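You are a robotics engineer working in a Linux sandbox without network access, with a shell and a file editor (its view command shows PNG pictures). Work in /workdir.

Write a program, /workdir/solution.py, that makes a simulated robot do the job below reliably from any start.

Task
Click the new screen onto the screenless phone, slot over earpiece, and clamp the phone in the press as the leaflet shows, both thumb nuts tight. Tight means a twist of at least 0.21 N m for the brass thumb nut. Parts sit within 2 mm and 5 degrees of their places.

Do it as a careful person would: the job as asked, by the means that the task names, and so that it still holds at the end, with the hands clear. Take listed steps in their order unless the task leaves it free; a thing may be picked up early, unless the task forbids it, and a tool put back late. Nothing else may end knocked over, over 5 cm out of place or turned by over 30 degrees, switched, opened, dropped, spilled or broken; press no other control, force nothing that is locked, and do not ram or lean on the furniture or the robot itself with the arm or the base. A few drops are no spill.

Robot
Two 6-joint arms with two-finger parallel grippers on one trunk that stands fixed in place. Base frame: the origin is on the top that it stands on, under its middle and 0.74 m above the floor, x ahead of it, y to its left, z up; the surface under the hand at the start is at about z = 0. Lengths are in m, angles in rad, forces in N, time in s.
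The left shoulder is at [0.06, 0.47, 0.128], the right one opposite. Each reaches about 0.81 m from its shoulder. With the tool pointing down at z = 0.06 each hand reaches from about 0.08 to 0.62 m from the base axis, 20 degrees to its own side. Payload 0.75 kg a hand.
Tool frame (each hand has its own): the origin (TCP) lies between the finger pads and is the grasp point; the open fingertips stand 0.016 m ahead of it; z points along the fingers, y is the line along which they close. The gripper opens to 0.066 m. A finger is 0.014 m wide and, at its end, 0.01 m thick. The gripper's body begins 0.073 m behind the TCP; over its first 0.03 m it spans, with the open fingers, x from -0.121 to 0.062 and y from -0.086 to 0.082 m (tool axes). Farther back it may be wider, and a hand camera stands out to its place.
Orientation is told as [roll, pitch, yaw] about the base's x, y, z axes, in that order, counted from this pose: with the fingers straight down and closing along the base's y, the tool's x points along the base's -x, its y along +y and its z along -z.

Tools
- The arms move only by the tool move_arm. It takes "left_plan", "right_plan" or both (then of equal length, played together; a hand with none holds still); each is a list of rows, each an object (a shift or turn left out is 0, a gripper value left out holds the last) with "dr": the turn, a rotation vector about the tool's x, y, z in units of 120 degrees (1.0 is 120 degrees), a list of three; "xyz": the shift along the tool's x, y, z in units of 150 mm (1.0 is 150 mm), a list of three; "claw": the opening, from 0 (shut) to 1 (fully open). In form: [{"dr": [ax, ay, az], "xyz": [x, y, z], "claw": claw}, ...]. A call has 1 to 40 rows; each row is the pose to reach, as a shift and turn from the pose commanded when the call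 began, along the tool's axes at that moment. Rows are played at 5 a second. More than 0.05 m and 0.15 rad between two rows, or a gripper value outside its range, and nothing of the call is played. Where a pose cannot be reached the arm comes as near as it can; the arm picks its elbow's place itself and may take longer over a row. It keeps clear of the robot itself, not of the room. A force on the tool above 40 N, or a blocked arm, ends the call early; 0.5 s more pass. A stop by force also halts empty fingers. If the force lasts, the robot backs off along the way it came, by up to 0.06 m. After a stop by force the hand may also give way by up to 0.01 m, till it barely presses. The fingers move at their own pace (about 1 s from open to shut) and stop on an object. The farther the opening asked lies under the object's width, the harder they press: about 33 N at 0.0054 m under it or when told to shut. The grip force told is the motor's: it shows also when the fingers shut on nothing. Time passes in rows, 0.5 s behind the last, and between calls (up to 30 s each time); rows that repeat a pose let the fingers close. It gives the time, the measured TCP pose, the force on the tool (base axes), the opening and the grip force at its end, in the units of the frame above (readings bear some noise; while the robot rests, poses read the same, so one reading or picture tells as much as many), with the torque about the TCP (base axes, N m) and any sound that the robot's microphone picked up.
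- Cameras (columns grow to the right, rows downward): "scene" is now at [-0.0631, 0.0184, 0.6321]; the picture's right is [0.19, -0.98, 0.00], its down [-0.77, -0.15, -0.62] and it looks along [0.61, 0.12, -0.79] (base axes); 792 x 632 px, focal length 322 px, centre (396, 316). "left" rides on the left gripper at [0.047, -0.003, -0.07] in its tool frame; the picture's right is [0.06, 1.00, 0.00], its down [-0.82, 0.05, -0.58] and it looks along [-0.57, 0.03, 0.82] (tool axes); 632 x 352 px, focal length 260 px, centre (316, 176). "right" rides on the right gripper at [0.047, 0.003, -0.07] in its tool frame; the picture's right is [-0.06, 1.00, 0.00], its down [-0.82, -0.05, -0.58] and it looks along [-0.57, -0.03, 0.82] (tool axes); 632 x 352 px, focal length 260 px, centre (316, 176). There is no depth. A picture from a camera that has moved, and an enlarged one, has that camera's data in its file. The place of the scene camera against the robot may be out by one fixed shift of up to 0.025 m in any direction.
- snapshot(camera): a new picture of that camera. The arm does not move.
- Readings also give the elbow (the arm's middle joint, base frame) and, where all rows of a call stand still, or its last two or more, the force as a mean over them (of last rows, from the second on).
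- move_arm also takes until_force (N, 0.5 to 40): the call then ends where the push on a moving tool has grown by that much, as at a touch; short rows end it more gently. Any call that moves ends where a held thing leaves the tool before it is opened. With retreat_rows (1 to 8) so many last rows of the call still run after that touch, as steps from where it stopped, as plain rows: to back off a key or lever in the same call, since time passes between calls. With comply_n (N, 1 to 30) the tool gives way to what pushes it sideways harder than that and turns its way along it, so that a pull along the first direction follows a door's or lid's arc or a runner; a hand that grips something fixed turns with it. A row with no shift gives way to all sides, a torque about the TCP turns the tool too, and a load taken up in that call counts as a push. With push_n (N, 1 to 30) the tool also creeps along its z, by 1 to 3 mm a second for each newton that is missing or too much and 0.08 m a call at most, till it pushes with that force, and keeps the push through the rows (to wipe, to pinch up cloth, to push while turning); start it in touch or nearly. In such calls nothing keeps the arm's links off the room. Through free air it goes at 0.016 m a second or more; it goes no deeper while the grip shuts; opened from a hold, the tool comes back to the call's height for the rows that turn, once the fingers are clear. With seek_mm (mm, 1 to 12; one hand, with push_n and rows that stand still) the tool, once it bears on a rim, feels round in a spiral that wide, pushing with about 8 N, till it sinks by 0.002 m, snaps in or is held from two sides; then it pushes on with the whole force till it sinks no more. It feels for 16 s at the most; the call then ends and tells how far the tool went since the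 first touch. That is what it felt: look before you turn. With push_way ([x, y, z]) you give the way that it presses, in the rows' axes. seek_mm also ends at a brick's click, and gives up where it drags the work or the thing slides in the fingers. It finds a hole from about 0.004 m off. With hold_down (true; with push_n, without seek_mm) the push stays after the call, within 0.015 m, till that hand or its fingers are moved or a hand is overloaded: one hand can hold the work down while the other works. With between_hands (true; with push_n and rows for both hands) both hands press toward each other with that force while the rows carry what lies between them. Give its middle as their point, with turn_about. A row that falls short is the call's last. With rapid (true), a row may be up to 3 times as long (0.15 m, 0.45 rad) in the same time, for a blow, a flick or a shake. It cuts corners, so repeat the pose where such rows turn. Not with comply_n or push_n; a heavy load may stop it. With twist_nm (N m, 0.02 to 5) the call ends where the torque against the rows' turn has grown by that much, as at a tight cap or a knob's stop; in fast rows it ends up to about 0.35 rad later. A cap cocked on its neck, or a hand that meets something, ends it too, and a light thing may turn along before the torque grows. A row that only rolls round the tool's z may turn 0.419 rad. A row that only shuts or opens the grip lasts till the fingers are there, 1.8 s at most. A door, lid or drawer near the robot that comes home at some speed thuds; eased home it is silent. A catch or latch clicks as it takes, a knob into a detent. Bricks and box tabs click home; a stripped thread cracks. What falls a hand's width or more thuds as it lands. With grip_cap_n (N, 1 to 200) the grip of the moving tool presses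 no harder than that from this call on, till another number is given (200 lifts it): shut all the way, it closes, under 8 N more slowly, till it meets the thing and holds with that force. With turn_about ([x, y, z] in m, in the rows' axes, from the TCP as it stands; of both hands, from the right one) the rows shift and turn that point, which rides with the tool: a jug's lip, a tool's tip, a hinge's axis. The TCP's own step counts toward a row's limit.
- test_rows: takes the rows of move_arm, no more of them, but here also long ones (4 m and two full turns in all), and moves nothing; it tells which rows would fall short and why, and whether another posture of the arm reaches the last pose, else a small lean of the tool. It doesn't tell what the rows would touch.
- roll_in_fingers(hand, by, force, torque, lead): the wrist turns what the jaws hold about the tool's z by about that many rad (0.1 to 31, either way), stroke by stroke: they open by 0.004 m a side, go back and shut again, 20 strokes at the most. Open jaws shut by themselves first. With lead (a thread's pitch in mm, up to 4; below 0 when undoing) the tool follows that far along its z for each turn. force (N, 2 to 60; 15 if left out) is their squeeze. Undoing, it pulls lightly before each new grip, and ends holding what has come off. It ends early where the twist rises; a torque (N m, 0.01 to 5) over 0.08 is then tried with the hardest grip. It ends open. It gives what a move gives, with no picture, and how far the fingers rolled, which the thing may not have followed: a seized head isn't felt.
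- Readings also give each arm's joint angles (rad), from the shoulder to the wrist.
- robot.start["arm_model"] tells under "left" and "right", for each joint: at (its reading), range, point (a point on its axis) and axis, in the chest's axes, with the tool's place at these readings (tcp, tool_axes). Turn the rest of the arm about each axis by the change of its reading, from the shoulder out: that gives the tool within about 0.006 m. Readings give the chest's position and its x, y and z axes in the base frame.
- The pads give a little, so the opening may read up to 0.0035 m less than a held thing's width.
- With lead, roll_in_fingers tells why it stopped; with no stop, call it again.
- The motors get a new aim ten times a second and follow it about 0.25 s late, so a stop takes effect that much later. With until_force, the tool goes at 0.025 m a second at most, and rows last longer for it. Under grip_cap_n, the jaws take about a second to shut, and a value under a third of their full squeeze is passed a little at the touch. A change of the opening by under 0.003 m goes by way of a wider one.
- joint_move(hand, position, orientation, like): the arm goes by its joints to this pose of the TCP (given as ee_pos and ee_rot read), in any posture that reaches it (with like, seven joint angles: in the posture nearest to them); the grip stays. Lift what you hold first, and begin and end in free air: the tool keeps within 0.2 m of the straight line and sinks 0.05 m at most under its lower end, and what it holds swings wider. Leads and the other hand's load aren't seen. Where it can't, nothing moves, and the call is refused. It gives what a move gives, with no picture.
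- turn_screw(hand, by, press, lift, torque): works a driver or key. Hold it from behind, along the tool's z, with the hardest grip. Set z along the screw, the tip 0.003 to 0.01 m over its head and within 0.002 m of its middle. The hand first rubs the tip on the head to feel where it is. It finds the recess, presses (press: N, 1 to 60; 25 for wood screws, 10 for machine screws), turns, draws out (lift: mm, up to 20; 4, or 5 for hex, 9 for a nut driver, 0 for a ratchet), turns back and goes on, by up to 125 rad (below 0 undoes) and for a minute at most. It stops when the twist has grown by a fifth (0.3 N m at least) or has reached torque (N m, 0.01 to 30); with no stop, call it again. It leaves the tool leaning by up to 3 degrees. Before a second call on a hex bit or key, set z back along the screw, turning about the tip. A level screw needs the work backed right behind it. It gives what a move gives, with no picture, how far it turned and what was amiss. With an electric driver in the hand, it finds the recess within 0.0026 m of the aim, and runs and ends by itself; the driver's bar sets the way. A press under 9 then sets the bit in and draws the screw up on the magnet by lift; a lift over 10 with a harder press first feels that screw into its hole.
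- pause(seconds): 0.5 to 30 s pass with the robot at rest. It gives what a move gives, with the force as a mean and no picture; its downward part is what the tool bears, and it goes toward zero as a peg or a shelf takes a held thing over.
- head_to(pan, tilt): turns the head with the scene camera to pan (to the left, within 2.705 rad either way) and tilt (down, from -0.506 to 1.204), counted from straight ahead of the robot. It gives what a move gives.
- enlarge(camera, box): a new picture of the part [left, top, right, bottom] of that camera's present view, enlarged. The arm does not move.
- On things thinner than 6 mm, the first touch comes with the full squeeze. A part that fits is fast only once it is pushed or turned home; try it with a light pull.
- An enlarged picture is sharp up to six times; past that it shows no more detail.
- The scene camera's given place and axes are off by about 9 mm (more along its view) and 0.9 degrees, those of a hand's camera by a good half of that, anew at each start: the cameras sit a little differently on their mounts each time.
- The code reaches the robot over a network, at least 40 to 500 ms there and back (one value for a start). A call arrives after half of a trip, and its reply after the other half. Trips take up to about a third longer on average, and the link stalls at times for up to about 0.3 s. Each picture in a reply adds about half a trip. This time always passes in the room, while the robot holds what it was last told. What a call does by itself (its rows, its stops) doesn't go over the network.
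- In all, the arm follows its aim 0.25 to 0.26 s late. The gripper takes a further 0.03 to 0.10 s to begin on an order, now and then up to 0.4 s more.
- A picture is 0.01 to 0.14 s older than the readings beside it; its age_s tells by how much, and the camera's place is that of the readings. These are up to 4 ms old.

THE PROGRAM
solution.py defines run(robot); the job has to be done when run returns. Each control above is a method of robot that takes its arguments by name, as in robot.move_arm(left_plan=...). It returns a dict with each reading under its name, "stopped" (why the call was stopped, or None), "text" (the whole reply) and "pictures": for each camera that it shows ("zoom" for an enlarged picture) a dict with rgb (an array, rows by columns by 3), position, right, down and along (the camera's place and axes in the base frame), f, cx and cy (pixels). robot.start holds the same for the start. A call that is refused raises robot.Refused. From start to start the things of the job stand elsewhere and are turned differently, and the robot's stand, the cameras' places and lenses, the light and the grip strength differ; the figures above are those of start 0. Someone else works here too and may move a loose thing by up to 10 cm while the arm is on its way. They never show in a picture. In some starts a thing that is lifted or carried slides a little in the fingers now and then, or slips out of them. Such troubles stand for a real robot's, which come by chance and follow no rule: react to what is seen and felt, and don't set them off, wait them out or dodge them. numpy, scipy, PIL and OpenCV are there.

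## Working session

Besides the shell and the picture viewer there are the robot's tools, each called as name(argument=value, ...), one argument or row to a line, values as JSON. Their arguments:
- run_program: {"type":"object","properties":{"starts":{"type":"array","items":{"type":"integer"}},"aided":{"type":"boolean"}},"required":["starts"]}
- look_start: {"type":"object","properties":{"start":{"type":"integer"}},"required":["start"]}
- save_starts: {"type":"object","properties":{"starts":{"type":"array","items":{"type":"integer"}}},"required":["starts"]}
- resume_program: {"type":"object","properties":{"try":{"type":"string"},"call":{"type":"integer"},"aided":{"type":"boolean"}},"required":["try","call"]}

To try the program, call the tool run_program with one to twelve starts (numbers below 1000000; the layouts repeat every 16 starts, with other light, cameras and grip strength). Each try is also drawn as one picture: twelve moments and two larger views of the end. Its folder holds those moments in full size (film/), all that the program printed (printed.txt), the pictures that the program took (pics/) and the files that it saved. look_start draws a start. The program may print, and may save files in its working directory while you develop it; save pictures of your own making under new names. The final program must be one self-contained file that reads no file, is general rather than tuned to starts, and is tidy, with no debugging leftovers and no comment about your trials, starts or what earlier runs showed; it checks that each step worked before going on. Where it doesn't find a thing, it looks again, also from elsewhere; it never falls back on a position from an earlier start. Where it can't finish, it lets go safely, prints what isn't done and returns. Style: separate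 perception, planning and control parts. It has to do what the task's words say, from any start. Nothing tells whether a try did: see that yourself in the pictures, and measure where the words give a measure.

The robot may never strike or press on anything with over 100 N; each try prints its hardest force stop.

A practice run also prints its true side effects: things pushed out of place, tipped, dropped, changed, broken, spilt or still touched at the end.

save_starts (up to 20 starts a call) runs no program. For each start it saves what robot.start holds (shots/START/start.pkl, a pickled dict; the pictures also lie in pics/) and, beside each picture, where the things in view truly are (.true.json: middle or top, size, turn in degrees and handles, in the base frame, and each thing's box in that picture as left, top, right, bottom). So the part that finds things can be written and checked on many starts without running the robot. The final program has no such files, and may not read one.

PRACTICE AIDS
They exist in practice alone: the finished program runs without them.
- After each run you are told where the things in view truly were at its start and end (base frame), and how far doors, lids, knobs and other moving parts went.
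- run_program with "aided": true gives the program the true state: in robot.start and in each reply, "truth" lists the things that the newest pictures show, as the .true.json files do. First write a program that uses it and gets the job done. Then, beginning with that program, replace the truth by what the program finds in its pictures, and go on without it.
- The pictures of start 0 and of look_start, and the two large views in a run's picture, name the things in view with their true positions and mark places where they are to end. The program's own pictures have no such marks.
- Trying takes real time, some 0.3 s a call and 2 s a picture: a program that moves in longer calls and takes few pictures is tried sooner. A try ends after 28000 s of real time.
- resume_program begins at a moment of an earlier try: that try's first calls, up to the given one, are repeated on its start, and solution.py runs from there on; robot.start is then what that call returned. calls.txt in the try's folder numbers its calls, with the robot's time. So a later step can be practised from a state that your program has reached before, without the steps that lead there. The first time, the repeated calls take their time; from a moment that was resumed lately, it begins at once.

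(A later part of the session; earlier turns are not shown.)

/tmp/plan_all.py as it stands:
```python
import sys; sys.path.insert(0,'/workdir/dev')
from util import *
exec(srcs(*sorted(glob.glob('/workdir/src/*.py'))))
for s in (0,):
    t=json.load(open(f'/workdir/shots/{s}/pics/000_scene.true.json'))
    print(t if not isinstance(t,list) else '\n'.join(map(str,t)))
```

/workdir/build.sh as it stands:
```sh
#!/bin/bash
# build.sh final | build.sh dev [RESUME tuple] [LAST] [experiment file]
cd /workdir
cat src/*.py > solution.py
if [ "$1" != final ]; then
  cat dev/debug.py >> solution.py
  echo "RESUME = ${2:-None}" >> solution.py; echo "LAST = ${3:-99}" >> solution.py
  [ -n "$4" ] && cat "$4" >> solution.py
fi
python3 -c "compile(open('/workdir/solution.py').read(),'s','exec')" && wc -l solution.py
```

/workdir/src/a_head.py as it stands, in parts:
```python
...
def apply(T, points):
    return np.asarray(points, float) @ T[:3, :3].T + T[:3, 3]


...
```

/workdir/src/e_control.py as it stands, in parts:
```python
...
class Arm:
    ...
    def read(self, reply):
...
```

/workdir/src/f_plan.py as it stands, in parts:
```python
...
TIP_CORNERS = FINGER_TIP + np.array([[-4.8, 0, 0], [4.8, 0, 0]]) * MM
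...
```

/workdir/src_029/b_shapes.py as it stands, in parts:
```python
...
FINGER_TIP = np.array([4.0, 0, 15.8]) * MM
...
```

```bash
cd /workdir; sed -n 1,330p src/g_job.py
```

```text
# =============================================================================
# The job
# =============================================================================

def level_over(body, height):
    """A level pose over a body, at a height above the table."""
    return flat(*body.world[:2, 3], height, yaw_of(body.world))


def offset_from(seat, part):
    """How a part lies against the nearest of the poses that are as good as its seat."""
    return min((between(T, part.world) for T in alike(part, seat)), key=lambda off: abs(off[5]))


def is_near(part, seat):
    off = offset_from(seat, part)
    return norm(off[:2]) < 10 * MM and norm(off[3:]) < 15 * DEG


def sits(part, seat):
    off = offset_from(seat, part)
    level = norm(off[3:5]) < (2 if part.shape.symmetry else 8) * DEG
    return level and norm(off[:2]) < 1.6 * MM and off[2] < 2 * MM and (abs(off[5]) < 3 * DEG or not part.shape.symmetry)


class Handler:
    """Picks parts up and puts them down, with one arm at a time."""

    ATTEMPTS = 10
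    CARRY_HEIGHT = 48 * MM
    SPOTS = [(0.3, 0.3), (0.3, -0.3), (0.14, 0.2), (0.14, -0.2), (0.44, 0.16), (0.44, -0.16), (0.24, 0.0),
             (0.44, 0.44), (0.44, -0.44), (0.0, 0.24), (0.0, -0.24)]

    def __init__(self, arms, bench, planner):
        self.arms, self.bench, self.planner = arms, bench, planner

    def make_room_for(self, arm):
        for other in self.arms:
            if other is not arm:
                other.park()

    def locate(self, part):
        """Find a part anew: with the arms out of the way, else from above where it was last, else all over the bench."""
        bench = self.bench
        self.make_room_for(None)
        bench.new_overview()
        if bench.find(part, fallen=True):
            return
        for x, y in [part.world[:2, 3]] + self.SPOTS:
            for arm, place in self.planner.lookouts(x, y):
                self.make_room_for(arm)
                arm.travel(place, claw=1.0)
                if bench.find(part, arm.picture(), (x - 0.13, x + 0.13, y - 0.13, y + 0.13), fallen=True):
                    return
        raise Trouble('the %s is not to be seen' % part.name)

    # ----- picking up -----

    def look_at_loose(self, arm, part, wide):
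        demand(self.bench.sight_part(arm, part, wide), 'the %s is not where it was' % part.name)

    def pick(self, part, move):
        arm = move.arm
        part.local = move.source
        over = part.shape.top - apply(move.grasp, TIP_CORNERS)[:, 2].min() + 7 * MM
        along = 0.3 if part.shape.symmetry else 1.0

        def target(height):
            return part.world @ raised(move.grasp, height)

        def bring_to(height, sideways, upward, tries):
            def miss(q):
                T = inv(part.world) @ arm.true_pose(q)
                shift = apply(T, FINGER_TIP) - apply(raised(move.grasp, height), FINGER_TIP)
                return np.r_[shift * (along, 1, sideways / upward), 0.04 * between(move.grasp, T)[3:]]
            arm.settle(miss, lambda m: np.abs(m).max() < sideways, tries)

        self.make_room_for(arm)
        arm.travel(raised(target(0), 60 * MM), claw=opening_for(part) / FULL_GAP)
        self.look_at_loose(arm, part, wide=True)
        arm.go(target(over))
        self.look_at_loose(arm, part, wide=False)
        bring_to(over, max((opening_for(part) - part.shape.width) / 2 - 2.2 * MM, 1.3 * MM) / 1.5, 4 * MM, 5)
        arm.go(target(0), stride=5 * MM)
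        bring_to(0, 1.8 * MM, 1 * MM, 3)
        arm.grip(0)
        demand(self.holds(arm, part), 'the fingers missed the %s' % part.name)
        part.attach(arm.hand)
        arm.load = HANDLING[part.name].weight

    @staticmethod
    def holds(arm, part):
        return -5 * MM < arm.gap - part.shape.width < 2 * MM

    @staticmethod
    def overhang(part):
        """How far the fingertips reach below a held part."""
        return -apply(inv(part.local), TIP_CORNERS)[:, 2].min()

    def carry(self, arm, part, place):
        """Take a held part to a pose: low over the bench, and above the studs."""
        points = np.vstack([apply(part.local, cloud(part.shape, 15 * MM)), FINGER_TIP])

        def lack(T):
            x, y, z = apply(inv(self.bench.press.world) @ T, points).T
            away = np.hypot(np.maximum(np.abs(x) - STUD_X, 0), y)
            return (np.clip(STUD_TOP + 50 * MM - away, self.CARRY_HEIGHT, STUD_TOP + 14 * MM) - z).max()

        arm.travel(place @ inv(part.local), lack=lack)

    # ----- putting down -----

    def look_at_held(self, arm, part, wide=False):
        demand(self.holds(arm, part), 'the %s slipped' % part.name)
        demand(self.bench.sight_stack(arm, part, wide), 'the %s is not to be seen in the hand' % part.name)

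    def look_at_placed(self, arm, part, wide=False):
        demand(self.bench.sight_stack(arm, part, wide), 'the %s is not to be seen in the press' % part.name)

    def bring_over(self, arm, part, entry):
        """Bring a held part over its place in the press. Unless it comes from there, the first look is from beside."""
        def hand(height, beside=0.0):
            return shifted(entry(), (beside, 0, height)) @ inv(part.local)

        if norm(between(entry(), part.world) * (1, 1, 0, 0.05, 0.05, 0.05)) < 15 * MM:
            arm.go(raised(arm.hand.world, max(entry()[2, 3] - part.world[2, 3], 0) + 8 * MM))
            self.look_at_held(arm, part, wide=True)
            arm.go(hand(4 * MM))
        else:
            self.carry(arm, part, shifted(entry(), (45 * MM, 0, STUD_TOP + 15 * MM - entry()[2, 3])))
            self.look_at_held(arm, part, wide=True)
            arm.go(hand(11 * MM, 45 * MM), hand(11 * MM), hand(4 * MM))

    def line_up(self, arm, part, entry):
        """Hold the part a little above its entry, so that sinking by the shoulder brings it there."""
        ends = np.array([[-0.42, 0, 0], [0.42, 0, 0]]) * part.shape.length * (part.shape.symmetry > 0)

        def miss(q):
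            held = arm.true_pose(q) @ part.local
            above = held[2, 3] - entry()[2, 3]
            off = apply(arm.true_pose(arm.by_shoulder(q, -above)) @ part.local, ends) - apply(entry(), ends)
            return np.r_[off[:, :2].ravel(), 0.3 * (above - 4 * MM), 0.03 * held[:2, 2]]

        def within(share):
            return lambda m: max(norm(m[:2]), norm(m[2:4]), *np.abs(m[4:])) < share * HANDLING[part.name].play

        for lap in range(4):
            arm.settle(miss, within(1.0 if lap else 1.3), 6)
            self.look_at_held(arm, part)
            if within(1.15 + 0.1 * lap)(miss(arm.q)):
                return
        demand(within(2)(miss(arm.q)), 'the %s does not line up' % part.name)

    def enter(self, arm, part, entry, end):
        """Start a held part into its guide, if it has one, on its way down to the pose end()."""
        ends = [[-0.42 * part.shape.length, 0, 0], [0.42 * part.shape.length, 0, 0]]
        for _ in range(3):
            self.line_up(arm, part, entry)
            for most in (12 * MM, 5 * MM):
                arm.sink(min(part.world[2, 3] - end()[2, 3] + 0.5 * MM, most))
                if (entry() - end())[2, 3] < 3 * MM:
                    return
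                self.look_at_held(arm, part)
                if apply(part.world, ends)[:, 2].max() < entry()[2, 3] - 1.5 * MM:
                    return
            arm.go(raised(entry(), 4 * MM) @ inv(part.local))
        raise Trouble('the %s does not go in' % part.name)

    def slide_down(self, arm, part, end):
        """Lower a part along its guide. Where it binds, set it straight and go on."""
        def miss(q):
            off = between(end(), arm.true_pose(q) @ part.local)
            return np.r_[off[:2], 0.05 * off[3:]]

        for attempt in range(4):
            if part.world[2, 3] < end()[2, 3] + 2.5 * MM:
                return
            if attempt:
                arm.follow([arm.q], 30 * MM)
                self.look_at_held(arm, part)
                arm.settle(miss, lambda m: np.abs(m).max() < 0.6 * MM, 3)
            arm.go(raised(end(), -0.5 * MM) @ inv(part.local), stride=6 * MM)

    @staticmethod
    def let_go(arm, part):
        part.attach(None)
        arm.grip(arm.gap + 7 * MM)
        arm.load = 0.0
        arm.go(raised(arm.hand.world, 35 * MM))

    def place(self, arm, part, seat):
        """Put a held part in the press, as far down as the fingertips can follow it."""
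        sizes = HANDLING[part.name]

        def no_lower_than(height):
            return raised(seat(), max(height, sizes.ledge + 1 * MM + self.overhang(part)) - sizes.seat)

        entry, end = partial(no_lower_than, sizes.entry), partial(no_lower_than, sizes.seat)
        self.bring_over(arm, part, entry)
        self.enter(arm, part, entry, end)
        self.slide_down(arm, part, end)
        self.let_go(arm, part)
        part.local = raised(part.local, max(sizes.seat - part.world[2, 3], -10 * MM))
        self.look_at_placed(arm, part)

    def set_down(self, arm, part, place):
        """Lay a held part on the bench."""
        place = raised(place, max(self.overhang(part) - place[2, 3], -2 * MM))
        self.carry(arm, part, raised(place, 15 * MM))
        arm.go(place @ inv(part.local), stride=4 * MM)
        self.let_go(arm, part)

    def back_out(self, part, source):
        """After a trouble: put the part back if it is still held, and leave the hands empty."""
        for arm in self.arms:
            if part.rides_on(arm.hand) and arm.gap > 10 * MM:
                try:
                    self.set_down(arm, part, source)
                except Trouble as trouble:
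                    print('While putting the %s back: %s.' % (part.name, trouble))
        self.bench.forget(part)
        for arm in self.arms:
            arm.load = 0.0
            if not arm.parked:
                arm.grip(max(opening_for(part), arm.gap))

    # ----- pressing -----

    def press_on(self, part, along, done=lambda: False):
        """Press on a part in the press with shut fingers, harder and harder until done() holds."""
        arm, T = self.planner.touch(part, along, 0)
        self.make_room_for(arm)
        arm.travel(raised(T, 15 * MM), claw=0.0)
        self.look_at_placed(arm, part)
        arm.go(raised(T, 3 * MM))
        arm.settle(lambda q: (arm.true_pose(q) - T)[:2, 3], lambda m: norm(m) < 3 * MM, 2)
        for depth in (10 * MM, 13 * MM):
            arm.sink(depth, rest=False)
            if done():
                break
        arm.go(raised(T, 30 * MM))
        self.look_at_placed(arm, part)

    def press_home(self, part, seat):
        """Press on the higher end of a slab that hangs on the studs. Tells whether the part sits then."""
        for _ in range(2 if part.shape.length > 2 * STUD_X else 0):
            if sits(part, seat) or norm((part.world - seat)[:2, 3]) > 3 * MM or part.world[2, 3] > STUD_TOP - 5 * MM:
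                break
            self.press_on(part, 45 * MM * np.clip(part.world[2, 0] / (2 * DEG), -1, 1))
        return sits(part, seat)

    def inspect(self, part):
        """Take a close look at a part that has come to lie in the press."""
        arm, T = self.planner.touch(part, 0, 0)
        self.make_room_for(arm)
        arm.travel(raised(T, 30 * MM), claw=opening_for(part) / FULL_GAP)
        self.look_at_placed(arm, part, wide=True)

    def flatten(self, part):
        """Drag a part that leans on something down and away from it, by its lower half."""
        downhill = part.world[:2, 2] / norm(part.world[:2, 2])
        across = -part.world[2, :2] / norm(part.world[2, :2])
        arm, T = self.planner.touch(part, *(0.25 * part.shape.width * across))
        self.make_room_for(arm)
        arm.travel(raised(T, 60 * MM), claw=1.0)
        self.look_at_loose(arm, part, wide=True)
        arm.go(raised(T, 8 * MM), claw=0.0)
        fall = apply(T, FINGER_TIP)[2] - part.shape.top + 6 * MM
        arm.go(raised(T, -8 * MM), shifted(T, (*(50 * MM * downhill), -fall)), stride=4 * MM)
        arm.go(raised(arm.hand.world, 50 * MM))

    # ----- whole moves -----

    def attempt(self, part, seat, tried):
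        """One try at bringing a part to its seat, or into a state from which it gets there. Tells whether it sits."""
        steep = abs(part.world[2, 1]) > np.sin((20 if len(tried) < 3 else 10) * DEG)
        move = None if steep else self.planner.best(part, alike(part, seat()), avoid=tried)
        if move is not None:
            tried.append(move.source @ move.grasp)
            self.pick(part, move)
            turn = inv(seat()) @ move.goal
            self.place(move.arm, part, lambda: seat() @ turn)
            return self.press_home(part, seat())
        if tilt_of(part.world) > 10 * DEG:
            self.flatten(part)
        else:
            move = self.planner.relay(part, [seat()])
            demand(move is not None, 'the %s is out of reach' % part.name)
            self.pick(part, move)
            self.set_down(move.arm, part, move.goal)
        self.bench.forget(part)
        return False

    def install(self, part, seat):
        """Bring a part to the pose seat(). After a trouble, begin again from wherever it has got to."""
        tried = []
        for _ in range(self.ATTEMPTS):
            lost = part not in self.bench.known
            if lost:
                self.locate(part)
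            source = part.world
            try:
                if lost and is_near(part, seat()):
                    self.inspect(part)
                if self.press_home(part, seat()) or self.attempt(part, seat, tried):
                    self.bench.stack.append(part)
                    return
            except Trouble as trouble:
                print('Trying again: %s.' % trouble)
                self.back_out(part, source)
        raise Trouble('the %s does not come to its place' % part.name)


class Turner:
    """Runs the nuts down their studs and tightens them, by strokes of the wrist."""

    STROKE, LAP, STEP, FINE_STEP = 4.7, 0.8, 0.27, 0.08
    WRIST_STIFFNESS, WRIST_PLAY = 8.5, 0.006
    BEARING, TIGHT, FIRM = 0.17, 0.28, 0.345
    ROOM, SEEN_DOWN = 0.35 * MM, 2.0 * MM
    OPENING = 38 * MM

    def __init__(self, bench, planner, handler):
        self.bench, self.planner, self.handler = bench, planner, handler

    def on_stud(self, k, height):
        return level_over(self.bench.press, height) @ pose((k * STUD_X, 0, 0))

    def stand_upright(self, nut, height):
        nut.local = self.on_stud(np.sign(apply(inv(self.bench.press.world), nut.world[:3, 3])[0]), height)
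```

```bash
cd /workdir; sed -n 330,560p src/g_job.py; cat dev/debug.py; cat dev/plan_all.py; cat dev/brief.sh
```

```text
        nut.local = self.on_stud(np.sign(apply(inv(self.bench.press.world), nut.world[:3, 3])[0]), height)

    def seen_height(self, arm, nut):
        """How high the pictures show a nut above the plate."""
        counted = nut.local
        for _ in range(3):
            if self.bench.sight_nut(arm, nut):
                height, nut.local = nut.world[2, 3] - PLATE_TOP, counted
                return height
            arm.go(raised(arm.hand.world, 12 * MM) @ pose(turn=(0, 0, 0.4)))
        raise Trouble('a nut is not on its stud')

    def centre_on(self, arm, nut, tolerance):
        """Set the wrist's own axis on the nut's, however the wrist is rolled."""
        goal = apply(self.planner.turner(nut)[1], (0, 0, 13 * MM))

        def miss(q):
            T = arm.true_pose(q * (np.arange(6) != ROLL))
            return np.r_[(apply(T, (0, 0, 13 * MM)) - goal) * (1, 1, 0.5), 0.04 * T[:2, 2]]

        arm.settle(miss, lambda m: np.abs(m).max() < tolerance, 4)

    def go_to(self, nut, look):
        """Bring open fingers round a nut on its stud."""
        arm, T = self.planner.turner(nut)
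        if norm((arm.hand.world - T)[:3, 3]) > 5 * MM:
            self.handler.make_room_for(arm)
            arm.travel(raised(T, 25 * MM), claw=40 * MM / FULL_GAP)
            if look:
                self.seen_height(arm, nut)
            arm.go(raised(T, 20 * MM), T, stride=7 * MM)
        self.centre_on(arm, nut, 0.9 * MM)
        return arm

    def take_hold(self, arm, nut):
        arm.grip(0)
        demand(self.handler.holds(arm, nut), 'the fingers missed a nut')

    def twist(self, arm):
        """The twist on the nut, from the wrist's reading and from how far it trails its aim."""
        return (arm.reply[arm.side + '_torque'][2] + self.WRIST_STIFFNESS * (arm.roll_lag - self.WRIST_PLAY)) / 2

    def spin(self, arm, nut, angle):
        """Turn a free nut, clockwise or back. Tells whether it ran all the way."""
        count = int(np.ceil(abs(angle) / self.STROKE))
        end, free = angle / count / 2, True
        for _ in range(count):
            if free:
                arm.roll_to(-end, self.OPENING)
                self.centre_on(arm, nut, 1.3 * MM)
                self.take_hold(arm, nut)
                free = arm.roll_to(end, twist_nm=0.2)
                nut.local = raised(nut.local, -(arm.wound + end) * THREAD_LEAD)
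        arm.roll_to(0, self.OPENING)
        return free

    def run_down(self, nut):
        """Run a nut that lies on its thread down until it is just short of the plate."""
        start = HANDLING['nut'].seat
        self.stand_upright(nut, start if nut.world[2, 3] > start - 2 * MM else nut.world[2, 3])
        for lap in range(4):
            arm = self.go_to(nut, look=not lap)
            free = self.spin(arm, nut, max(nut.world[2, 3] - PLATE_TOP - self.ROOM, 0.1 * MM) / THREAD_LEAD)
            height = self.seen_height(arm, nut)
            if height < self.SEEN_DOWN:
                self.stand_upright(nut, PLATE_TOP + self.ROOM)
                return
            self.stand_upright(nut, PLATE_TOP + height - 1 * MM)
            if not free:
                self.spin(self.go_to(nut, look=False), nut, -np.pi)
        raise Trouble('a nut does not run down')

    def turn_on(self, nut, angle, look):
        """Turn a nut on in steps, and in fine ones once it bears. Gives the greatest twist."""
        arm = self.go_to(nut, look)
        aim, most = -angle / 2, 0.0
        arm.roll_to(aim)
        self.take_hold(arm, nut)
        while most < self.FIRM and aim < angle / 2 + (0.5 if most > self.BEARING else -0.1):
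            aim += self.FINE_STEP if most > self.BEARING else self.STEP
            arm.roll_to(aim)
            most = max(most, self.twist(arm))
        if most > self.BEARING:
            arm.roll_to(arm.wound)
        arm.grip(self.OPENING)
        return most

    def tighten(self, nuts):
        """Turn the nuts by turns, so that the plate stays level, until each withstands the twist after the other."""
        tight, look = 0, False
        for visit in range(30):
            try:
                twist = self.turn_on(nuts[visit % 2], self.LAP * (1 if visit < 10 else 2), look or visit % 8 > 5)
                tight, look = tight + 1 if twist > self.TIGHT else 0, False
            except Trouble as trouble:
                print('Trying again: %s.' % trouble)
                self.handler.make_room_for(None)
                tight, look = 0, True
            if tight == 3:
                return
        raise Trouble('a nut does not come tight')


class Job:
    """The steps of the leaflet."""

    def __init__(self, robot):
        self.robot, self.sounds = robot, []
        self.arms = [Arm(robot, side, self.sounds) for side in ('left', 'right')]
        self.bench = Bench(robot, self.arms)
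        self.planner = Planner(self.bench, self.arms)
        self.handler = Handler(self.arms, self.bench, self.planner)
        self.turner = Turner(self.bench, self.planner, self.handler)

    def get_ready(self):
        bench = self.bench
        self.handler.make_room_for(None)
        bench.survey()
        x, y = bench.press.world[:2, 3]
        for arm, beside, height in [(self.arms[0], 0.13, 0.16), (self.arms[1], -0.13, 0.16), (self.arms[0], 0.09, 0.2)]:
            self.handler.make_room_for(arm)
            arm.travel(flat(x, y + beside, height, -np.sign(beside) * np.pi / 2) @ DOWN)
            if bench.align_with_arm(arm):
                return
        raise Trouble('the hand cameras do not find the press')

    def lay_on(self, part, below, turn=0.0):
        self.handler.install(part, lambda: level_over(below, HANDLING[part.name].seat) @ flat(0, 0, 0, turn))

    def fit_mould(self):
        self.lay_on(self.bench.mould, self.bench.press)

    def fit_phone(self):
        """The earpiece goes to the left, as on the leaflet."""
        mould = self.bench.mould
        self.lay_on(self.bench.phone, mould, 0 if np.sin(yaw_of(mould.world)) < 0 else np.pi)

    def lay_screen(self):
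        self.lay_on(self.bench.screen, self.bench.phone)

    def clicked(self):
        return [sound for sound in self.sounds if sound in ('snap', 'pop')][-1:] == ['snap']

    def click_screen(self):
        screen = self.bench.screen
        for _ in range(3):
            try:
                for along in (0, 35 * MM, -35 * MM):
                    self.handler.press_on(screen, along, self.clicked)
                    if self.clicked():
                        return
            except Trouble as trouble:
                print('While pressing on the screen: %s.' % trouble)
            if self.clicked():
                return
            print('Trying again: the screen does not click.')
            self.bench.forget(screen)
            self.lay_screen()
        raise Trouble('the screen does not click')

    def fit_pad(self):
        self.lay_on(self.bench.pad, self.bench.press)

    def fit_plate(self):
        self.lay_on(self.bench.plate, self.bench.press)

    def pair_nuts(self):
        """Each nut with the stud that it is brought to most easily."""
        for nut in self.bench.nuts:
            if nut not in self.bench.known:
                self.handler.locate(nut)

        def cost(nut, k):
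            move = self.planner.best(nut, alike(nut, self.turner.on_stud(k, HANDLING['nut'].seat)))
            return 20 if move is None else move.cost

        return min((list(zip(self.bench.nuts, sides)) for sides in ((1, -1), (-1, 1))),
                   key=lambda pairs: sum(cost(*pair) for pair in pairs))

    def fit_nut(self, nut, k):
        for _ in range(3):
            self.handler.install(nut, lambda: self.turner.on_stud(k, HANDLING['nut'].seat))
            try:
                return self.turner.run_down(nut)
            except Trouble as trouble:
                print('Trying again: %s.' % trouble)
                self.handler.back_out(nut, nut.world)
        raise Trouble('a nut does not run down')

    def fit_nuts(self):
        for nut, k in self.pair_nuts():
            self.fit_nut(nut, k)

    def tighten_nuts(self):
        self.turner.tighten([body for body in reversed(self.bench.stack) if body in self.bench.nuts])
        demand(self.clicked(), 'the screen has come loose')

    def steps(self):
        return [('look at the bench', self.get_ready), ('put the mould on the studs', self.fit_mould),
                ('lay the phone in the mould', self.fit_phone), ('lay the screen on the phone', self.lay_screen),
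                ('click the screen on', self.click_screen), ('lay the pad on', self.fit_pad),
                ('lay the plate on', self.fit_plate), ('run the nuts down', self.fit_nuts),
                ('tighten the nuts', self.tighten_nuts)]

    def withdraw(self):
        """Open the fingers and take the hands away."""
        for arm in self.arms:
            try:
                if not arm.parked:
                    arm.grip(max(arm.gap + 7 * MM, 40 * MM))
                arm.park()
            except Trouble as trouble:
                print('While withdrawing: %s.' % trouble)


def run(robot):
    job = Job(robot)
    steps = job.steps()
    for k, (_, step) in enumerate(steps):
        try:
            step()
        except Trouble as trouble:
            print('Stopped: %s. Not done: %s.' % (trouble, ', '.join(name for name, _ in steps[k:])))
            break
    job.withdraw()


# ---- development only ----
import pickle as _pickle, time as _time, os as _os, traceback as _tb, sys as _sys
np.set_printoptions(precision=2, suppress=True, linewidth=200)
_n = {'calls': 0, 'pic': 0, 't0': _time.time()}
_log = []
def _say(*a):
    print('[%3d %4.0fs]' % (_n['calls'], _time.time() - _n['t0']), *a, flush=True)
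def _p(T):
    r = Rotation.from_matrix(T[:3, :3]).as_euler('xyz', degrees=True)
    return '(%.1f %.1f %.1f | %.1f %.1f %.1f)' % (*(T[:3, 3] * 1e3), *r)
def _d(v):
    return '(%.2f %.2f %.2f | %.2f %.2f %.2f)' % (*(v[:3] * 1e3), *(v[3:] / DEG))
class _Robot:
    def __init__(s, r): s._r = r; s.start = r.start; s.Refused = r.Refused
    def __getattr__(s, k):
        if k.startswith('_'): raise AttributeError(k)
        f = getattr(s._r, k)
        def g(**kw):
            out = f(**kw); _n['calls'] += 1
            t = out.get('text', '')
            extra = [l for l in t.split('\n') if not l.startswith(('clock', 'left_', 'right_', 'chest', 'head pan', 'left joints allow', 'right joints allow', 'stops so far'))]
            if out.get('stopped') or out.get('heard') or (k not in ('snapshot', 'enlarge') and any(extra)): _say('   ', k, 'stopped:', out.get('stopped'), extra)
            return out
        return g
def _draw(fit, tag):
    views = []
    for v, _ in fit.pairs:
        if v not in views: views.append(v)
    ims = []
    for v in views:
        im = cv2.resize(np.clip(v.rgb[:, :, ::-1], 0, 255).astype(np.uint8), None, fx=1.5, fy=1.5, interpolation=cv2.INTER_CUBIC)
        for s in fit.sights:
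            if s.view is v:
                good = (s.trust > 0) & (np.abs(s.misses()) < np.maximum(0.9, 0.35 * s.per_mm))
                for p, g in zip(s.pixels, good):
                    q = (p + 0.5) * 1.5 - 0.5
                    cv2.circle(im, (int(q[0] * 16), int(q[1] * 16)), 16, (255, 255, 0) if g else (255, 0, 255), -1, cv2.LINE_AA, 4)
        ims.append(im)
    w = max(i.shape[1] for i in ims)
    cv2.imwrite('fit_%03d_%s.jpg' % (_n['calls'], tag), np.vstack([np.pad(i, ((0, 0), (0, w - i.shape[1]), (0, 0))) for i in ims]), [1, 88])
_last = {}
def _wrap(cls, name, after=None, before=None):
    f = getattr(cls, name)
    def g(self, *a, **k):
        b = before(self, *a, **k) if before else None
        out = f(self, *a, **k)
        if after: after(self, out, b, *a, **k)
        return out
    setattr(cls, name, g)
_wrap(Fit, 'refine', lambda s, o, b, *a, **k: _last.update(fit=s))
def _agree(fit):
    return ' '.join('%s%s:%.2f/%d' % ('c.' if s.view.camera.parent else 'f.', s.body.name, s.agreement(), len(s.edges)) for s in fit.sights if len(s.edges) >= 8)
def _sight_before(s, arm, *a, **k):
    part = a[0] if a else None
    return arm.hand.world.copy(), (part.local.copy() if part else None)
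def _sight_after(tag):
    def f(s, out, b, arm, *a, **k):
        fit = _last['fit']; _draw(fit, tag); part = a[0] if a else None
        _say(tag, part.name if part else '', out, k, 'hand moved', _d(between(b[0], arm.hand.world)), 'err', _d(arm.error.at(arm.q)))
        _say('      ', _agree(fit))
        if tag == 'nut': _say('       nut in press', _p(inv(s.press.world) @ part.world), 'moved', _d(between(b[1], part.local)))
        if tag == 'stack':
            _say('       part moved', _d(between(b[1], part.local)), 'in press', _p(inv(s.press.world) @ part.world), 'in hand', _p(DOWN @ inv(arm.hand.world) @ part.world))
            far = [v for v, _ in fit.pairs if v.camera is s.scene]; close = [v for v, _ in fit.pairs if v.camera is not s.scene]
            if far and out and False:
                T0 = part.world.copy(); f2 = Fit([(far[0], part)] + [(far[0], x) for x in s.stack if x is not part], {part: spread(20, 20, 5, 5 if part.shape.symmetry else .01), s.scene: spread(5, 5, 1, 1)}, s.blockers()).refine((1, .8, .5, .5))
                _say('       scene-only shift (base)', (part.world - T0)[:3, 3] * 1e3, 'rot', between(T0, part.world)[3:] / DEG); f2.undo()
        if tag == 'part':
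            _say('       tip in part', apply(inv(part.world) @ arm.hand.world, FINGER_TIP) * 1e3)
    return f
_wrap(Bench, 'sight_part', _sight_after('part'), _sight_before)
_wrap(Bench, 'sight_stack', _sight_after('stack'), _sight_before)
_wrap(Bench, 'sight_nut', _sight_after('nut'), _sight_before)
_wrap(Bench, 'align_with_arm', _sight_after('align'), _sight_before)
_wrap(Bench, 'find', lambda s, o, b, part, *a, **k: (_draw(_last['fit'], 'find') if o is not None else 0, _say('find', part.name, o is not None, _p(part.world), _agree(_last['fit']))))
_wrap(Bench, 'survey', lambda s, o, b: [_say('  ', x.name, _p(x.world)) for x in s.known])
def _played(s, out, b, aims, claw=None, **k):
    _log.append((s.side, _n['calls'], _sys._getframe(2).f_code.co_name, np.array(aims), s.q.copy(), s.bias.copy(), s.reply[s.side + '_force']))
    _say('   ', s.side[0], '/'.join(_sys._getframe(i).f_code.co_name for i in (2, 3, 4) if _sys._getframe(i).f_code.co_name not in ('g', 'follow')), len(aims), 'rows; at', _p(s.hand.world @ DOWN), 'lag', np.round((s.q - s.aim - s.sag(s.q)) * 1e3, 1), 'F', s.reply[s.side + '_force'], 'Tz', s.reply[s.side + '_torque'][2], 'gap %.1f' % (s.gap * 1e3))
_wrap(Arm, 'play', _played)
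_wrap(Planner, 'best', lambda s, o, b, part, *a, **k: _say('plan', part.name, None if o is None else (round(o.cost, 2), o.arm.side, 'grasp', _p(o.grasp @ DOWN), 'goal', _p(o.goal))))
_wrap(Turner, 'twist', lambda s, o, b, arm: _say('      twist %.2f wound %.3f lag %.3f Tz %.2f' % (o, arm.wound, arm.roll_lag, arm.reply[arm.side + '_torque'][2])))
_wrap(Turner, 'turn_on', lambda s, o, b, nut, *a, **k: _say('TURN', s.bench.nuts.index(nut), a, '%.2f' % o, 'z %.2f' % (nut.world[2, 3] * 1e3)))
def _save(job, k):
    robots = [(o, o.robot) for o in [job, job.bench] + job.arms]
    for o, _ in robots: o.robot = None
    keep = job.bench.overview._maps; job.bench.overview._maps = {}
    for a in job.arms:
        a.reply = {x: y for x, y in a.reply.items() if x != 'pictures'}
        for v, _ in a.finger_views: v._maps = {}
    class P(_pickle.Pickler):
        def reducer_override(s, o):
            if isinstance(o, type) and o.__name__ in globals() and globals()[o.__name__] is o and o.__module__ == Job.__module__: return eval, (o.__name__,)
            return NotImplemented
    with open('state_%d.pkl' % k, 'wb') as f: P(f).dump(job)
    for o, r in robots: o.robot = r
    _say('=== saved state', k, 'at call', _n['calls'])
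def _load(path, robot):
    class U(_pickle.Unpickler):
        def find_class(s, m, n):
            if n == 'eval': return lambda x: globals()[x]
            return super().find_class(m, n)
    job = U(open(path, 'rb')).load()
    for o in [job, job.bench] + job.arms: o.robot = robot
    return job
def run(robot):
    robot = _Robot(robot); first = 0
    if RESUME:
        job = _load('/workdir/runs/%s/state_%d.pkl' % RESUME[:2], robot); first = RESUME[1]; _n['calls'] = RESUME[2]
        job.planner = Planner(job.bench, job.arms)
        if not hasattr(job, 'sounds'):
            job.sounds = ['snap']
            for a in job.arms: a.sounds = job.sounds; a.load = 0.0; a.hand.shape = gripper_shape()
            for n in job.bench.nuts: n.shape = nut_shape()
        for a in job.arms: a.chain.clockwise = -np.sign(a.chain.axes[ROLL, 2])
        job.handler = Handler(job.arms, job.bench, job.planner)
        job.turner = Turner(job.bench, job.planner, job.handler)
    else:
        job = Job(robot)
        for a in job.arms: _say(a.side, 'mount', _d(between(a.mount, a.camera.local)))
    try:
        if 'experiment' in globals(): first = experiment(job)
        if first is None: return
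        for k, (name, step) in enumerate(job.steps()):
            if k < first or k > LAST: continue
            _say('=== step', k, name); step(); _save(job, k + 1)
        if LAST > 50: job.withdraw()
    except Trouble:
        print(_tb.format_exc()); job.withdraw()
    except Exception:
        print(_tb.format_exc())
    finally:
        print('SOUNDS', job.sounds, 'calls', _n['calls'], 'real %.0f' % (_time.time() - _n['t0']))
        _pickle.dump(_log, open('log.pkl', 'wb'))
import sys; sys.path.insert(0,'/workdir/dev')
from util import *
import time
exec(srcs(*sorted(glob.glob('/workdir/src/*.py'))))
PRESS={}
class R: pass
class FakeArm:
    def __init__(s,start,side): s.side=side; s.chain=Chain(start,side); s.bulk=[]
names={'green phone mould':'mould','screenless pink phone':'phone','black press pad':'pad','red pressure plate':'plate','new white screen':'screen'}
for s in map(int,sys.argv[1:]):
    start=pickle.load(open(f'/workdir/shots/{s}/start.pkl','rb'))
    r=R(); r.start=start
    arms=[FakeArm(start,x) for x in ('left','right')]
    b=Bench(r,arms)
    best=(0,None)
    for _,T in candidates(b.overview,b.press.shape,0,b.PRESS_AREA,4):
        b.press.local=T
        f=Fit([(b.overview,b.press)],{b.press:spread(12,1,0.8,4)},[]).search((6,3,1.5)).refine()
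        best=max(best,(f.agreement(),b.press.local),key=lambda x:x[0])
    P=flat(*best[1][:2,3],0,np.pi/2); b.press.local=P; b.known=[b.press]
    k=0
    for t in json.load(open(f'/workdir/shots/{s}/pics/000_scene.true.json'))['things']:
        if t['name'] in names: p=getattr(b,names[t['name']])
        elif 'nut' in t['name']: p=b.nuts[k]; k+=1
        else: continue
        p.local=flat(t['centre'][0],t['centre'][1],t['centre'][2]-t['size'][2]/2,t['yaw']*DEG); b.known.append(p)
    pl=Planner(b,arms); out=[]
    for p,z in ((b.mould,14),(b.phone,22),(b.screen,28),(b.pad,30),(b.plate,38),(b.nuts[0],0),(b.nuts[1],0)):
        if p not in b.known: out.append(p.name+' unseen'); continue
        if p.name=='nut':
            res=[pl.best(p,p.world,alike(p,P@pose((j*STUD_X,0,0.056)))) for j in (1,-1)]
        else: res=[pl.best(p,p.world,alike(p,flat(*P[:2,3],z*MM,-np.pi/2)))]
        def d(m):
            if m is None: return 'NONE'
            return '%s%.1f/l%d/a%d'%(m.arm.side[0],m.cost,round(np.degrees(np.arccos(min(1,-m.grasp[2,2])))),round(apply(m.grasp,FINGER_TIP)[0]*1e3))
        out.append(p.name+' '+','.join(map(d,res)))
        if p.name!='nut': b.known.remove(p)
    print(s,'press %.3f %.3f (%.2f)'%(*P[:2,3],best[0]),' | '.join(out),flush=True)
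#!/bin/bash
# brief.sh run_folder : the main events of a try
grep -E "=== step|Trying|While|Stopped|Trouble|heard|stopped: [a-z]|TURN|SOUNDS| False |plan |Error" runs/$1/printed.txt | cut -c1-${2:-170}
```

```bash
cd /workdir; sed -i 's/pl.best(p,p.world,/pl.best(p,/g' dev/plan_all.py; python3 - <<'E'
import re
s=open('/workdir/dev/plan_all.py').read()
s=s.replace("return '%s%.1f/l%d/a%d'%(m.arm.side[0],m.cost,round(np.degrees(np.arccos(min(1,-m.grasp[2,2])))),round(apply(m.grasp,FINGER_TIP)[0]*1e3))","return '%s%.1f/l%d/a%d/d%.1f'%(m.arm.side[0],m.cost,round(np.degrees(np.arccos(min(1,-m.grasp[2,2])))),round(apply(m.grasp,FINGER_TIP)[0]*1e3),-apply(m.grasp,TIP_CORNERS)[:,2].min()*1e3)")
open('/workdir/dev/plan_all.py','w').write(s)
E
nproc; time (for g in "0 1 2 3" "4 5 6 7" "8 9 10 11" "12 13 14 15"; do python3 dev/plan_all.py $g > /tmp/pa_${g// /_}.txt 2>&1 & done; wait); cat /tmp/pa_0* /tmp/pa_4* /tmp/pa_8* /tmp/pa_12*
```

```text
2
0 press 0.327 0.053 (0.89) mould l0.6/l0/a0/d3.0 | phone r1.9/l20/a0/d4.5 | screen r2.0/l20/a0/d6.5 | pad l0.6/l0/a0/d3.5 | plate l0.6/l0/a0/d2.5 | nut l0.0/l0/a-4/d-2.0,r0.0/l0/a-4/d-2.0 | nut r4.0/l30/a-3/d-2.0,r1.2/l0/a-4/d-2.0
1 press 0.322 0.016 (0.73) mould l0.5/l0/a0/d0.5 | phone r1.2/l10/a0/d4.5 | screen r1.3/l10/a0/d6.5 | pad l0.4/l0/a0/d3.5 | plate l0.5/l0/a0/d2.5 | nut r2.3/l25/a-4/d-2.0,r0.0/l0/a-4/d-2.0 | nut r2.2/l25/a-4/d-2.0,r0.0/l0/a-4/d-2.0
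2 press 0.274 -0.074 (0.85) mould r16.8/l0/a0/d0.5 | phone r0.6/l0/a0/d4.5 | screen r0.6/l0/a0/d6.5 | pad l2.2/l20/a0/d3.5 | plate l2.2/l20/a0/d2.5 | nut r0.0/l0/a-4/d-2.0,r0.0/l0/a-4/d-2.0 | nut r0.4/l0/a-4/d-2.0,r0.4/l0/a-4/d-2.0
3 press 0.342 0.175 (0.84) mould l0.6/l0/a0/d0.5 | phone l3.3/l25/a-15/d4.5 | screen l5.5/l30/a-15/d6.5 | pad l0.7/l0/a0/d3.5 | plate l2.5/l0/a0/d2.5 | nut l0.1/l0/a-4/d-2.0,l0.1/l0/a-4/d-2.0 | nut NONE,r2.3/l25/a-4/d-2.0
4 press 0.311 0.165 (0.91) mould l0.9/l0/a0/d0.5 | phone l3.7/l30/a-15/d4.5 | screen l3.4/l25/a-15/d6.5 | pad l0.6/l0/a0/d3.5 | plate l1.0/l0/a0/d2.5 | nut l0.1/l0/a-4/d-2.0,l0.1/l0/a-4/d-2.0 | nut l2.5/l10/a-4/d-2.0,l2.5/l10/a-4/d-2.0
5 press 0.312 -0.067 (0.91) mould l2.1/l20/a0/d0.5 | phone r0.5/l0/a0/d4.5 | screen r0.5/l0/a0/d6.5 | pad l2.2/l20/a0/d3.5 | plate l2.2/l20/a0/d2.5 | nut l0.4/l5/a-4/d-2.0,r0.1/l0/a-4/d-2.0 | nut r2.7/l30/a-3/d-2.0,r2.8/l30/a-3/d-2.0
6 press 0.326 -0.007 (0.67) mould l2.5/l10/a-12/d3.0 | phone r0.6/l5/a0/d4.5 | screen r0.7/l5/a0/d6.5 | pad l1.3/l5/a0/d3.5 | plate l2.1/l5/a0/d2.5 | nut r3.9/l30/a-3/d-2.0,r3.9/l30/a-3/d-2.0 | nut l1.8/l15/a-4/d-2.0,l2.3/l25/a-4/d-2.0
7 press 0.347 0.024 (0.68) mould l1.0/l5/a0/d0.5 | phone r1.7/l15/a0/d4.5 | screen r1.7/l15/a0/d6.5 | pad l0.8/l5/a0/d3.5 | plate l0.8/l5/a0/d2.5 | nut l0.5/l5/a-4/d-2.0,r0.0/l0/a-4/d-2.0 | nut r2.9/l30/a-3/d-2.0,r1.8/l15/a-4/d-2.0
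8 press 0.288 0.034 (0.83) mould l0.5/l0/a0/d0.5 | phone r1.0/l10/a0/d4.5 | screen r1.1/l10/a0/d6.5 | pad l0.4/l0/a0/d3.5 | plate l0.5/l0/a0/d2.5 | nut l1.2/l15/a-4/d-2.0,r1.1/l10/a-4/d-2.0 | nut l0.9/l5/a-4/d-2.0,l1.4/l10/a-4/d-2.0
9 press 0.314 -0.026 (0.88) mould l1.5/l10/a0/d3.0 | phone r0.3/l0/a0/d4.5 | screen r0.4/l0/a0/d6.5 | pad l1.3/l10/a0/d3.5 | plate l2.5/l10/a0/d2.5 | nut r2.3/l15/a-4/d-2.0,r0.2/l0/a-4/d-2.0 | nut r1.3/l15/a-4/d-2.0,r0.1/l0/a-4/d-2.0
10 press 0.304 0.080 (0.73) mould l1.5/l0/a12/d3.0 | phone r2.2/l20/a0/d4.5 | screen r2.3/l25/a0/d6.5 | pad l0.6/l0/a0/d3.5 | plate l1.1/l0/a0/d2.5 | nut l0.3/l0/a-4/d-2.0,l0.5/l5/a-4/d-2.0 | nut NONE,r0.5/l0/a-4/d-2.0
11 press 0.316 -0.030 (0.84) mould r10.6/l0/a0/d0.5 | phone r0.3/l0/a0/d4.5 | screen r0.4/l0/a0/d6.5 | pad l1.4/l10/a0/d3.5 | plate l1.5/l10/a0/d2.5 | nut l1.5/l10/a-4/d-2.0,l2.5/l30/a-3/d-2.0 | nut r4.0/l30/a-3/d-2.0,r3.3/l0/a-4/d-2.0
12 press 0.270 0.020 (0.75) mould l0.4/l0/a0/d3.0 | phone r0.9/l5/a0/d4.5 | screen r0.9/l5/a0/d6.5 | pad l0.5/l0/a0/d3.5 | plate l0.5/l0/a0/d2.5 | nut r2.0/l25/a-4/d-2.0,r0.3/l0/a-4/d-2.0 | nut r2.1/l25/a-4/d-2.0,r0.0/l0/a-4/d-2.0
13 press 0.288 0.008 (0.87) mould l0.5/l0/a0/d3.0 | phone r0.7/l0/a0/d4.5 | screen r0.8/l0/a0/d6.5 | pad l0.5/l0/a0/d3.5 | plate l0.5/l0/a0/d2.5 | nut l0.4/l5/a-4/d-2.0,l1.7/l20/a-4/d-2.0 | nut l1.5/l15/a-4/d-2.0,r1.0/l10/a-4/d-2.0
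14 press 0.332 -0.051 (0.72) mould l2.7/l15/a-12/d3.0 | phone r0.4/l0/a0/d4.5 | screen r0.5/l0/a0/d6.5 | pad l2.0/l20/a0/d3.5 | plate l2.8/l20/a0/d2.5 | nut r1.2/l15/a-4/d-2.0,r0.0/l0/a-4/d-2.0 | nut r6.0/l10/a-4/d-2.0,r4.6/l0/a-4/d-2.0
15 press 0.322 0.074 (0.89) mould l0.6/l0/a0/d3.0 | phone r2.5/l20/a0/d4.5 | screen r2.3/l25/a0/d6.5 | pad l0.5/l0/a0/d3.5 | plate l0.7/l0/a0/d2.5 | nut l0.5/l0/a-4/d-2.0,l0.8/l5/a-4/d-2.0 | nut NONE,r0.1/l0/a-4/d-2.0
real	1m1.577s
user	1m54.656s
sys	0m4.440s
```

```bash
cd /workdir; ./build.sh dev None 99
```

```text
2168 solution.py
```

run_program(
  starts=[4,6],
)

```text
start 4: the program ran to its end; ended at 490 s after 302 calls; force stops 0; side effects: none; picture: runs/031_start4/film.png
truly, at the start (base frame, m): green phone mould middle [0.128, 0.184, 0.006], turned -170.0 degrees; screenless pink phone middle [0.209, -0.165, 0.018], turned -64.0 degrees; black press pad middle [0.344, 0.474, 0.018], turned -72.0 degrees; red pressure plate middle [0.422, 0.5, 0.019], turned -72.0 degrees; new white screen middle [0.286, -0.127, 0.015], turned -64.0 degrees; brass thumb nut middle [0.397, 0.147, 0.008], turned -31.0 degrees; brass thumb nut middle [0.473, 0.084, 0.008], turned -144.0 degrees; grey screen mat middle [0.288, -0.15, 0.007], turned -64.0 degrees; grey press mat middle [0.342, 0.474, 0.007], turned -72.0 degrees; screen press leaflet middle [0.645, 0.23, 0.133], turned -93.0 degrees
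truly, at the end (base frame, m): green phone mould middle [0.32, 0.16, 0.02], turned 90.0 degrees; screenless pink phone middle [0.32, 0.16, 0.025], turned -90.0 degrees; black press pad middle [0.321, 0.161, 0.033], turned -90.0 degrees; red pressure plate middle [0.32, 0.159, 0.042], turned -90.0 degrees; new white screen middle [0.32, 0.16, 0.028], turned -90.0 degrees; brass thumb nut middle [0.32, 0.076, 0.055], turned -31.0 degrees; brass thumb nut middle [0.32, 0.244, 0.055], turned -75.0 degrees; grey press mat middle [0.342, 0.474, 0.007], turned -72.0 degrees; grey screen mat middle [0.288, -0.15, 0.007], turned -64.0 degrees; screen press leaflet middle [0.645, 0.23, 0.133], turned -93.0 degrees
 l roll_to/turn_on 1 rows; at (324.6 81.1 69.8 | 0.4 0.2 -97.7) lag [-0.  -0.4  0.7  1.6 -2.2 37.4] F [-0.7, -0.4, 0.0] Tz 0.27 gap 28.6
[288 1080s]       twist 0.27 wound 0.742 lag 0.038 Tz 0.27
[289 1082s]     l roll_to/turn_on 1 rows; at (324.5 81.1 69.8 | 0.4 0.3 -102.1) lag [ 0.4  0.5 -0.7  0.5 -0.4 40. ] F [-0.8, 0.2, 0.2] Tz 0.29 gap 28.6
[289 1082s]       twist 0.29 wound 0.819 lag 0.041 Tz 0.29
[290 1085s]     l roll_to/turn_on 1 rows; at (324.5 81.1 69.8 | 0.3 0.3 -106.4) lag [-0.2  0.6 -1.   1.9 -0.1 44.1] F [0.1, -1.0, -0.7] Tz 0.32 gap 28.6
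[290 1085s]       twist 0.32 wound 0.895 lag 0.045 Tz 0.32
[291 1087s]     l roll_to/turn_on 1 rows; at (324.5 81.1 69.8 | 0.4 0.3 -106.7) lag [-0.2  0.4 -0.7  1.9 -0.5 -4.7] F [0.1, 0.3, -0.3] Tz 0.09 gap 28.6
[292 1089s]     l grip/turn_on 1 rows; at (324.9 81.3 69.9 | 0.5 0.4 -106.7) lag [ 0.1  0.2 -0.6 -1.1 -0.7 -3.6] F [1.0, -0.7, 0.2] Tz 0.03 gap 38.4
[292 1089s] TURN 0 (0.8, False) 0.32 z 47.85
[293 1093s]     l travel 18 rows; at (323.1 249.8 93.7 | 0.3 0.1 -40.0) lag [ 0.6  0.9  3.1 -5.1 -1.4  2.7] F [-1.2, 0.4, -0.4] Tz -0.02 gap 39.9
[294 1096s]     l go 6 rows; at (323.7 249.2 69.9 | 0.1 0.1 -39.8) lag [-0.7  0.9 -1.4 -2.1  1.9  3.2] F [-0.2, 0.6, -0.1] Tz -0.04 gap 39.9
[295 1097s]     l roll_to/turn_on 1 rows; at (323.7 249.5 69.6 | 0.3 -0.3 -17.4) lag [-0.7  1.2 -1.8 -1.9  1.8 -5.4] F [1.6, -0.4, 0.3] Tz 0.02 gap 39.9
[296 1099s]     l grip/take_hold 1 rows; at (323.5 248.6 69.6 | 0.2 -0.2 -17.1) lag [ 0.5  2.2 -3.3  0.3  1.8 -1.3] F [0.6, -0.1, 0.0] Tz -0.05 gap 28.7
[297 1101s]     l roll_to/turn_on 1 rows; at (323.7 248.3 69.8 | 0.1 -0.2 -29.6) lag [ 0.6  1.7 -2.6 -0.1  0.1 53.8] F [0.5, -1.9, 0.9] Tz 0.32 gap 28.7
[297 1101s]       twist 0.37 wound -0.185 lag 0.055 Tz 0.32
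[298 1103s]     l roll_to/turn_on 1 rows; at (323.8 248.3 69.8 | -0.0 -0.2 -29.9) lag [ 0.1  1.4 -2.2  1.1 -0.6 -7.9] F [1.0, -0.6, 0.7] Tz -0.07 gap 28.3
[299 1105s]     l grip/turn_on 1 rows; at (323.7 248.3 69.9 | -0.0 -0.2 -29.5) lag [ 0.1  1.5 -2.7  1.1  0.3 -0.9] F [0.8, -0.1, 0.0] Tz -0.01 gap 38.9
[299 1105s] TURN 1 (0.8, False) 0.37 z 47.85
[299 1105s] === saved state 9 at call 299
[300 1106s]     l grip/withdraw 1 rows; at (323.7 248.3 69.9 | -0.0 -0.2 -29.5) lag [ 0.1  1.5 -2.7  1.1  0.3 -0.9] F [0.7, -0.8, 0.1] Tz 0.0 gap 45.6
[301 1110s]     l travel 15 rows; at (298.6 469.6 220.4 | -0.1 -0.1 -0.1) lag [ 0.6 -5.4  3.   1.2  1.3 -1.9] F [-1.2, 0.7, -0.9] Tz -0.04 gap 45.6
SOUNDS ['snap'] calls 302 real 1111

start 6: the program ran to its end; ended at 487 s after 247 calls; force stops 5, the hardest at 44 N; side effects: none; picture: runs/031_start6/film.png
truly, at the start (base frame, m): green phone mould middle [0.283, 0.144, 0.014], turned -180.0 degrees; screenless pink phone middle [0.211, -0.224, 0.018], turned -112.0 degrees; black press pad middle [0.353, 0.338, 0.018], turned -104.0 degrees; red pressure plate middle [0.433, 0.319, 0.019], turned -104.0 degrees; new white screen middle [0.291, -0.256, 0.015], turned -112.0 degrees; brass thumb nut middle [0.511, -0.029, 0.008], turned 33.0 degrees; brass thumb nut middle [0.442, 0.045, 0.008], turned -119.0 degrees; grey screen mat middle [0.275, -0.274, 0.007], turned -112.0 degrees; grey press mat middle [0.351, 0.339, 0.007], turned -104.0 degrees; screen press leaflet middle [0.657, -0.039, 0.133], turned -89.0 degrees
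truly, at the end (base frame, m): green phone mould middle [0.32, 0.009, 0.02], turned 90.0 degrees; screenless pink phone middle [0.315, 0.009, 0.028], turned -90.0 degrees; black press pad middle [0.353, 0.338, 0.018], turned -104.0 degrees; red pressure plate middle [0.433, 0.319, 0.019], turned -104.0 degrees; new white screen middle [0.394, -0.005, 0.001], turned -90.0 degrees; brass thumb nut middle [0.511, -0.029, 0.008], turned 33.0 degrees; brass thumb nut middle [0.444, 0.049, 0.008], turned -112.0 degrees; grey press mat middle [0.351, 0.339, 0.007], turned -104.0 degrees; grey screen mat middle [0.275, -0.274, 0.007], turned -112.0 degrees
24 gap 65.9
[237 1064s]     r nudge 3 rows; at (396.2 7.2 32.6 | 1.0 -26.2 89.0) lag [ 0.1 -6.7 -0.5  3.5  0.1  7.7] F [-4.5, -7.2, 13.6] Tz 0.18 gap 65.9
[238 1066s]     r go 5 rows; at (396.0 7.9 33.0 | 0.2 -26.1 90.2) lag [ -2.8 -26.6   2.4   6.1  13.4  -8. ] F [-10.2, -16.6, 26.0] Tz 0.66 gap 65.9
[239 1067s]     r nudge 3 rows; at (396.3 8.2 33.0 | 0.2 -26.3 90.3) lag [ -1.1 -25.2   0.5   5.4   8.8  -6.8] F [-6.9, -11.6, 21.3] Tz 0.54 gap 65.9
[240 1069s]     r nudge 3 rows; at (396.3 8.3 32.9 | 0.4 -26.5 90.4) lag [ -2.1 -23.7  -1.7   7.7  12.3 -11.2] F [-7.0, -12.5, 20.7] Tz 0.54 gap 65.9
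[241 1070s]     r nudge 3 rows; at (395.8 7.1 33.3 | -0.8 -27.5 89.7) lag [  1.7 -20.4  -8.    7.1   7.2   3.2] F [-6.2, -9.1, 21.6] Tz 0.42 gap 65.9
[242 1071s]     move_arm stopped: stopped in row 1 (right hand): the force on the tool passed its limit at 40 N (the readings are from after the stop); the commanded pose is now the measured one ['stopped in row 1 (right hand): the force on the tool passed its limit at 40 N (the readings are from after the stop); the commanded pose is now the measured one']
Trying again: the right arm was stopped in row 1 (right hand): the force on the tool passed its limit at 40 N (the readings are from after the stop).
[244 1073s]     r grip/back_out 1 rows; at (397.9 6.5 33.7 | -1.2 -27.7 89.2) lag [-10.9   0.8  -0.1   0.7 -13.8   7.9] F [1.0, -1.0, 6.0] Tz -0.04 gap 65.5
Traceback (most recent call last):
  File "solution.py", line 2158, in run
    _say('=== step', k, name); step(); _save(job, k + 1)
                               ~~~~^^
  File "solution.py", line 1944, in lay_screen
    self.lay_on(self.bench.screen, self.bench.phone)
    ~~~~~~~~~~~^^^^^^^^^^^^^^^^^^^^^^^^^^^^^^^^^^^^^
  File "solution.py", line 1933, in lay_on
    self.handler.install(part, lambda: level_over(below, HANDLING[part.name].seat) @ flat(0, 0, 0, turn))
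    ~~~~~~~~~~~~~~~~~~~~^^^^^^^^^^^^^^^^^^^^^^^^^^^^^^^^^^^^^^^^^^^^^^^^^^^^^^^^^^^^^^^^^^^^^^^^^^^^^^^^^
  File "solution.py", line 1787, in install
    raise Trouble('the %s does not come to its place' % part.name)
<run_path>.Trouble: the screen does not come to its place

[245 1074s]     r grip/withdraw 1 rows; at (397.9 6.5 33.7 | -1.2 -27.7 89.2) lag [-10.9   0.8  -0.1   0.7 -13.8   7.9] F [0.5, -2.0, 6.0] Tz -0.02 gap 65.7
[246 1082s]     r travel 27 rows; at (301.6 -471.2 212.7 | -0.2 1.2 0.1) lag [-1.8 20.1  8.2 -3.4 -7.8 -3.7] F [-2.1, 0.0, -0.8] Tz 0.0 gap 66.1
SOUNDS [] calls 247 real 1083
```

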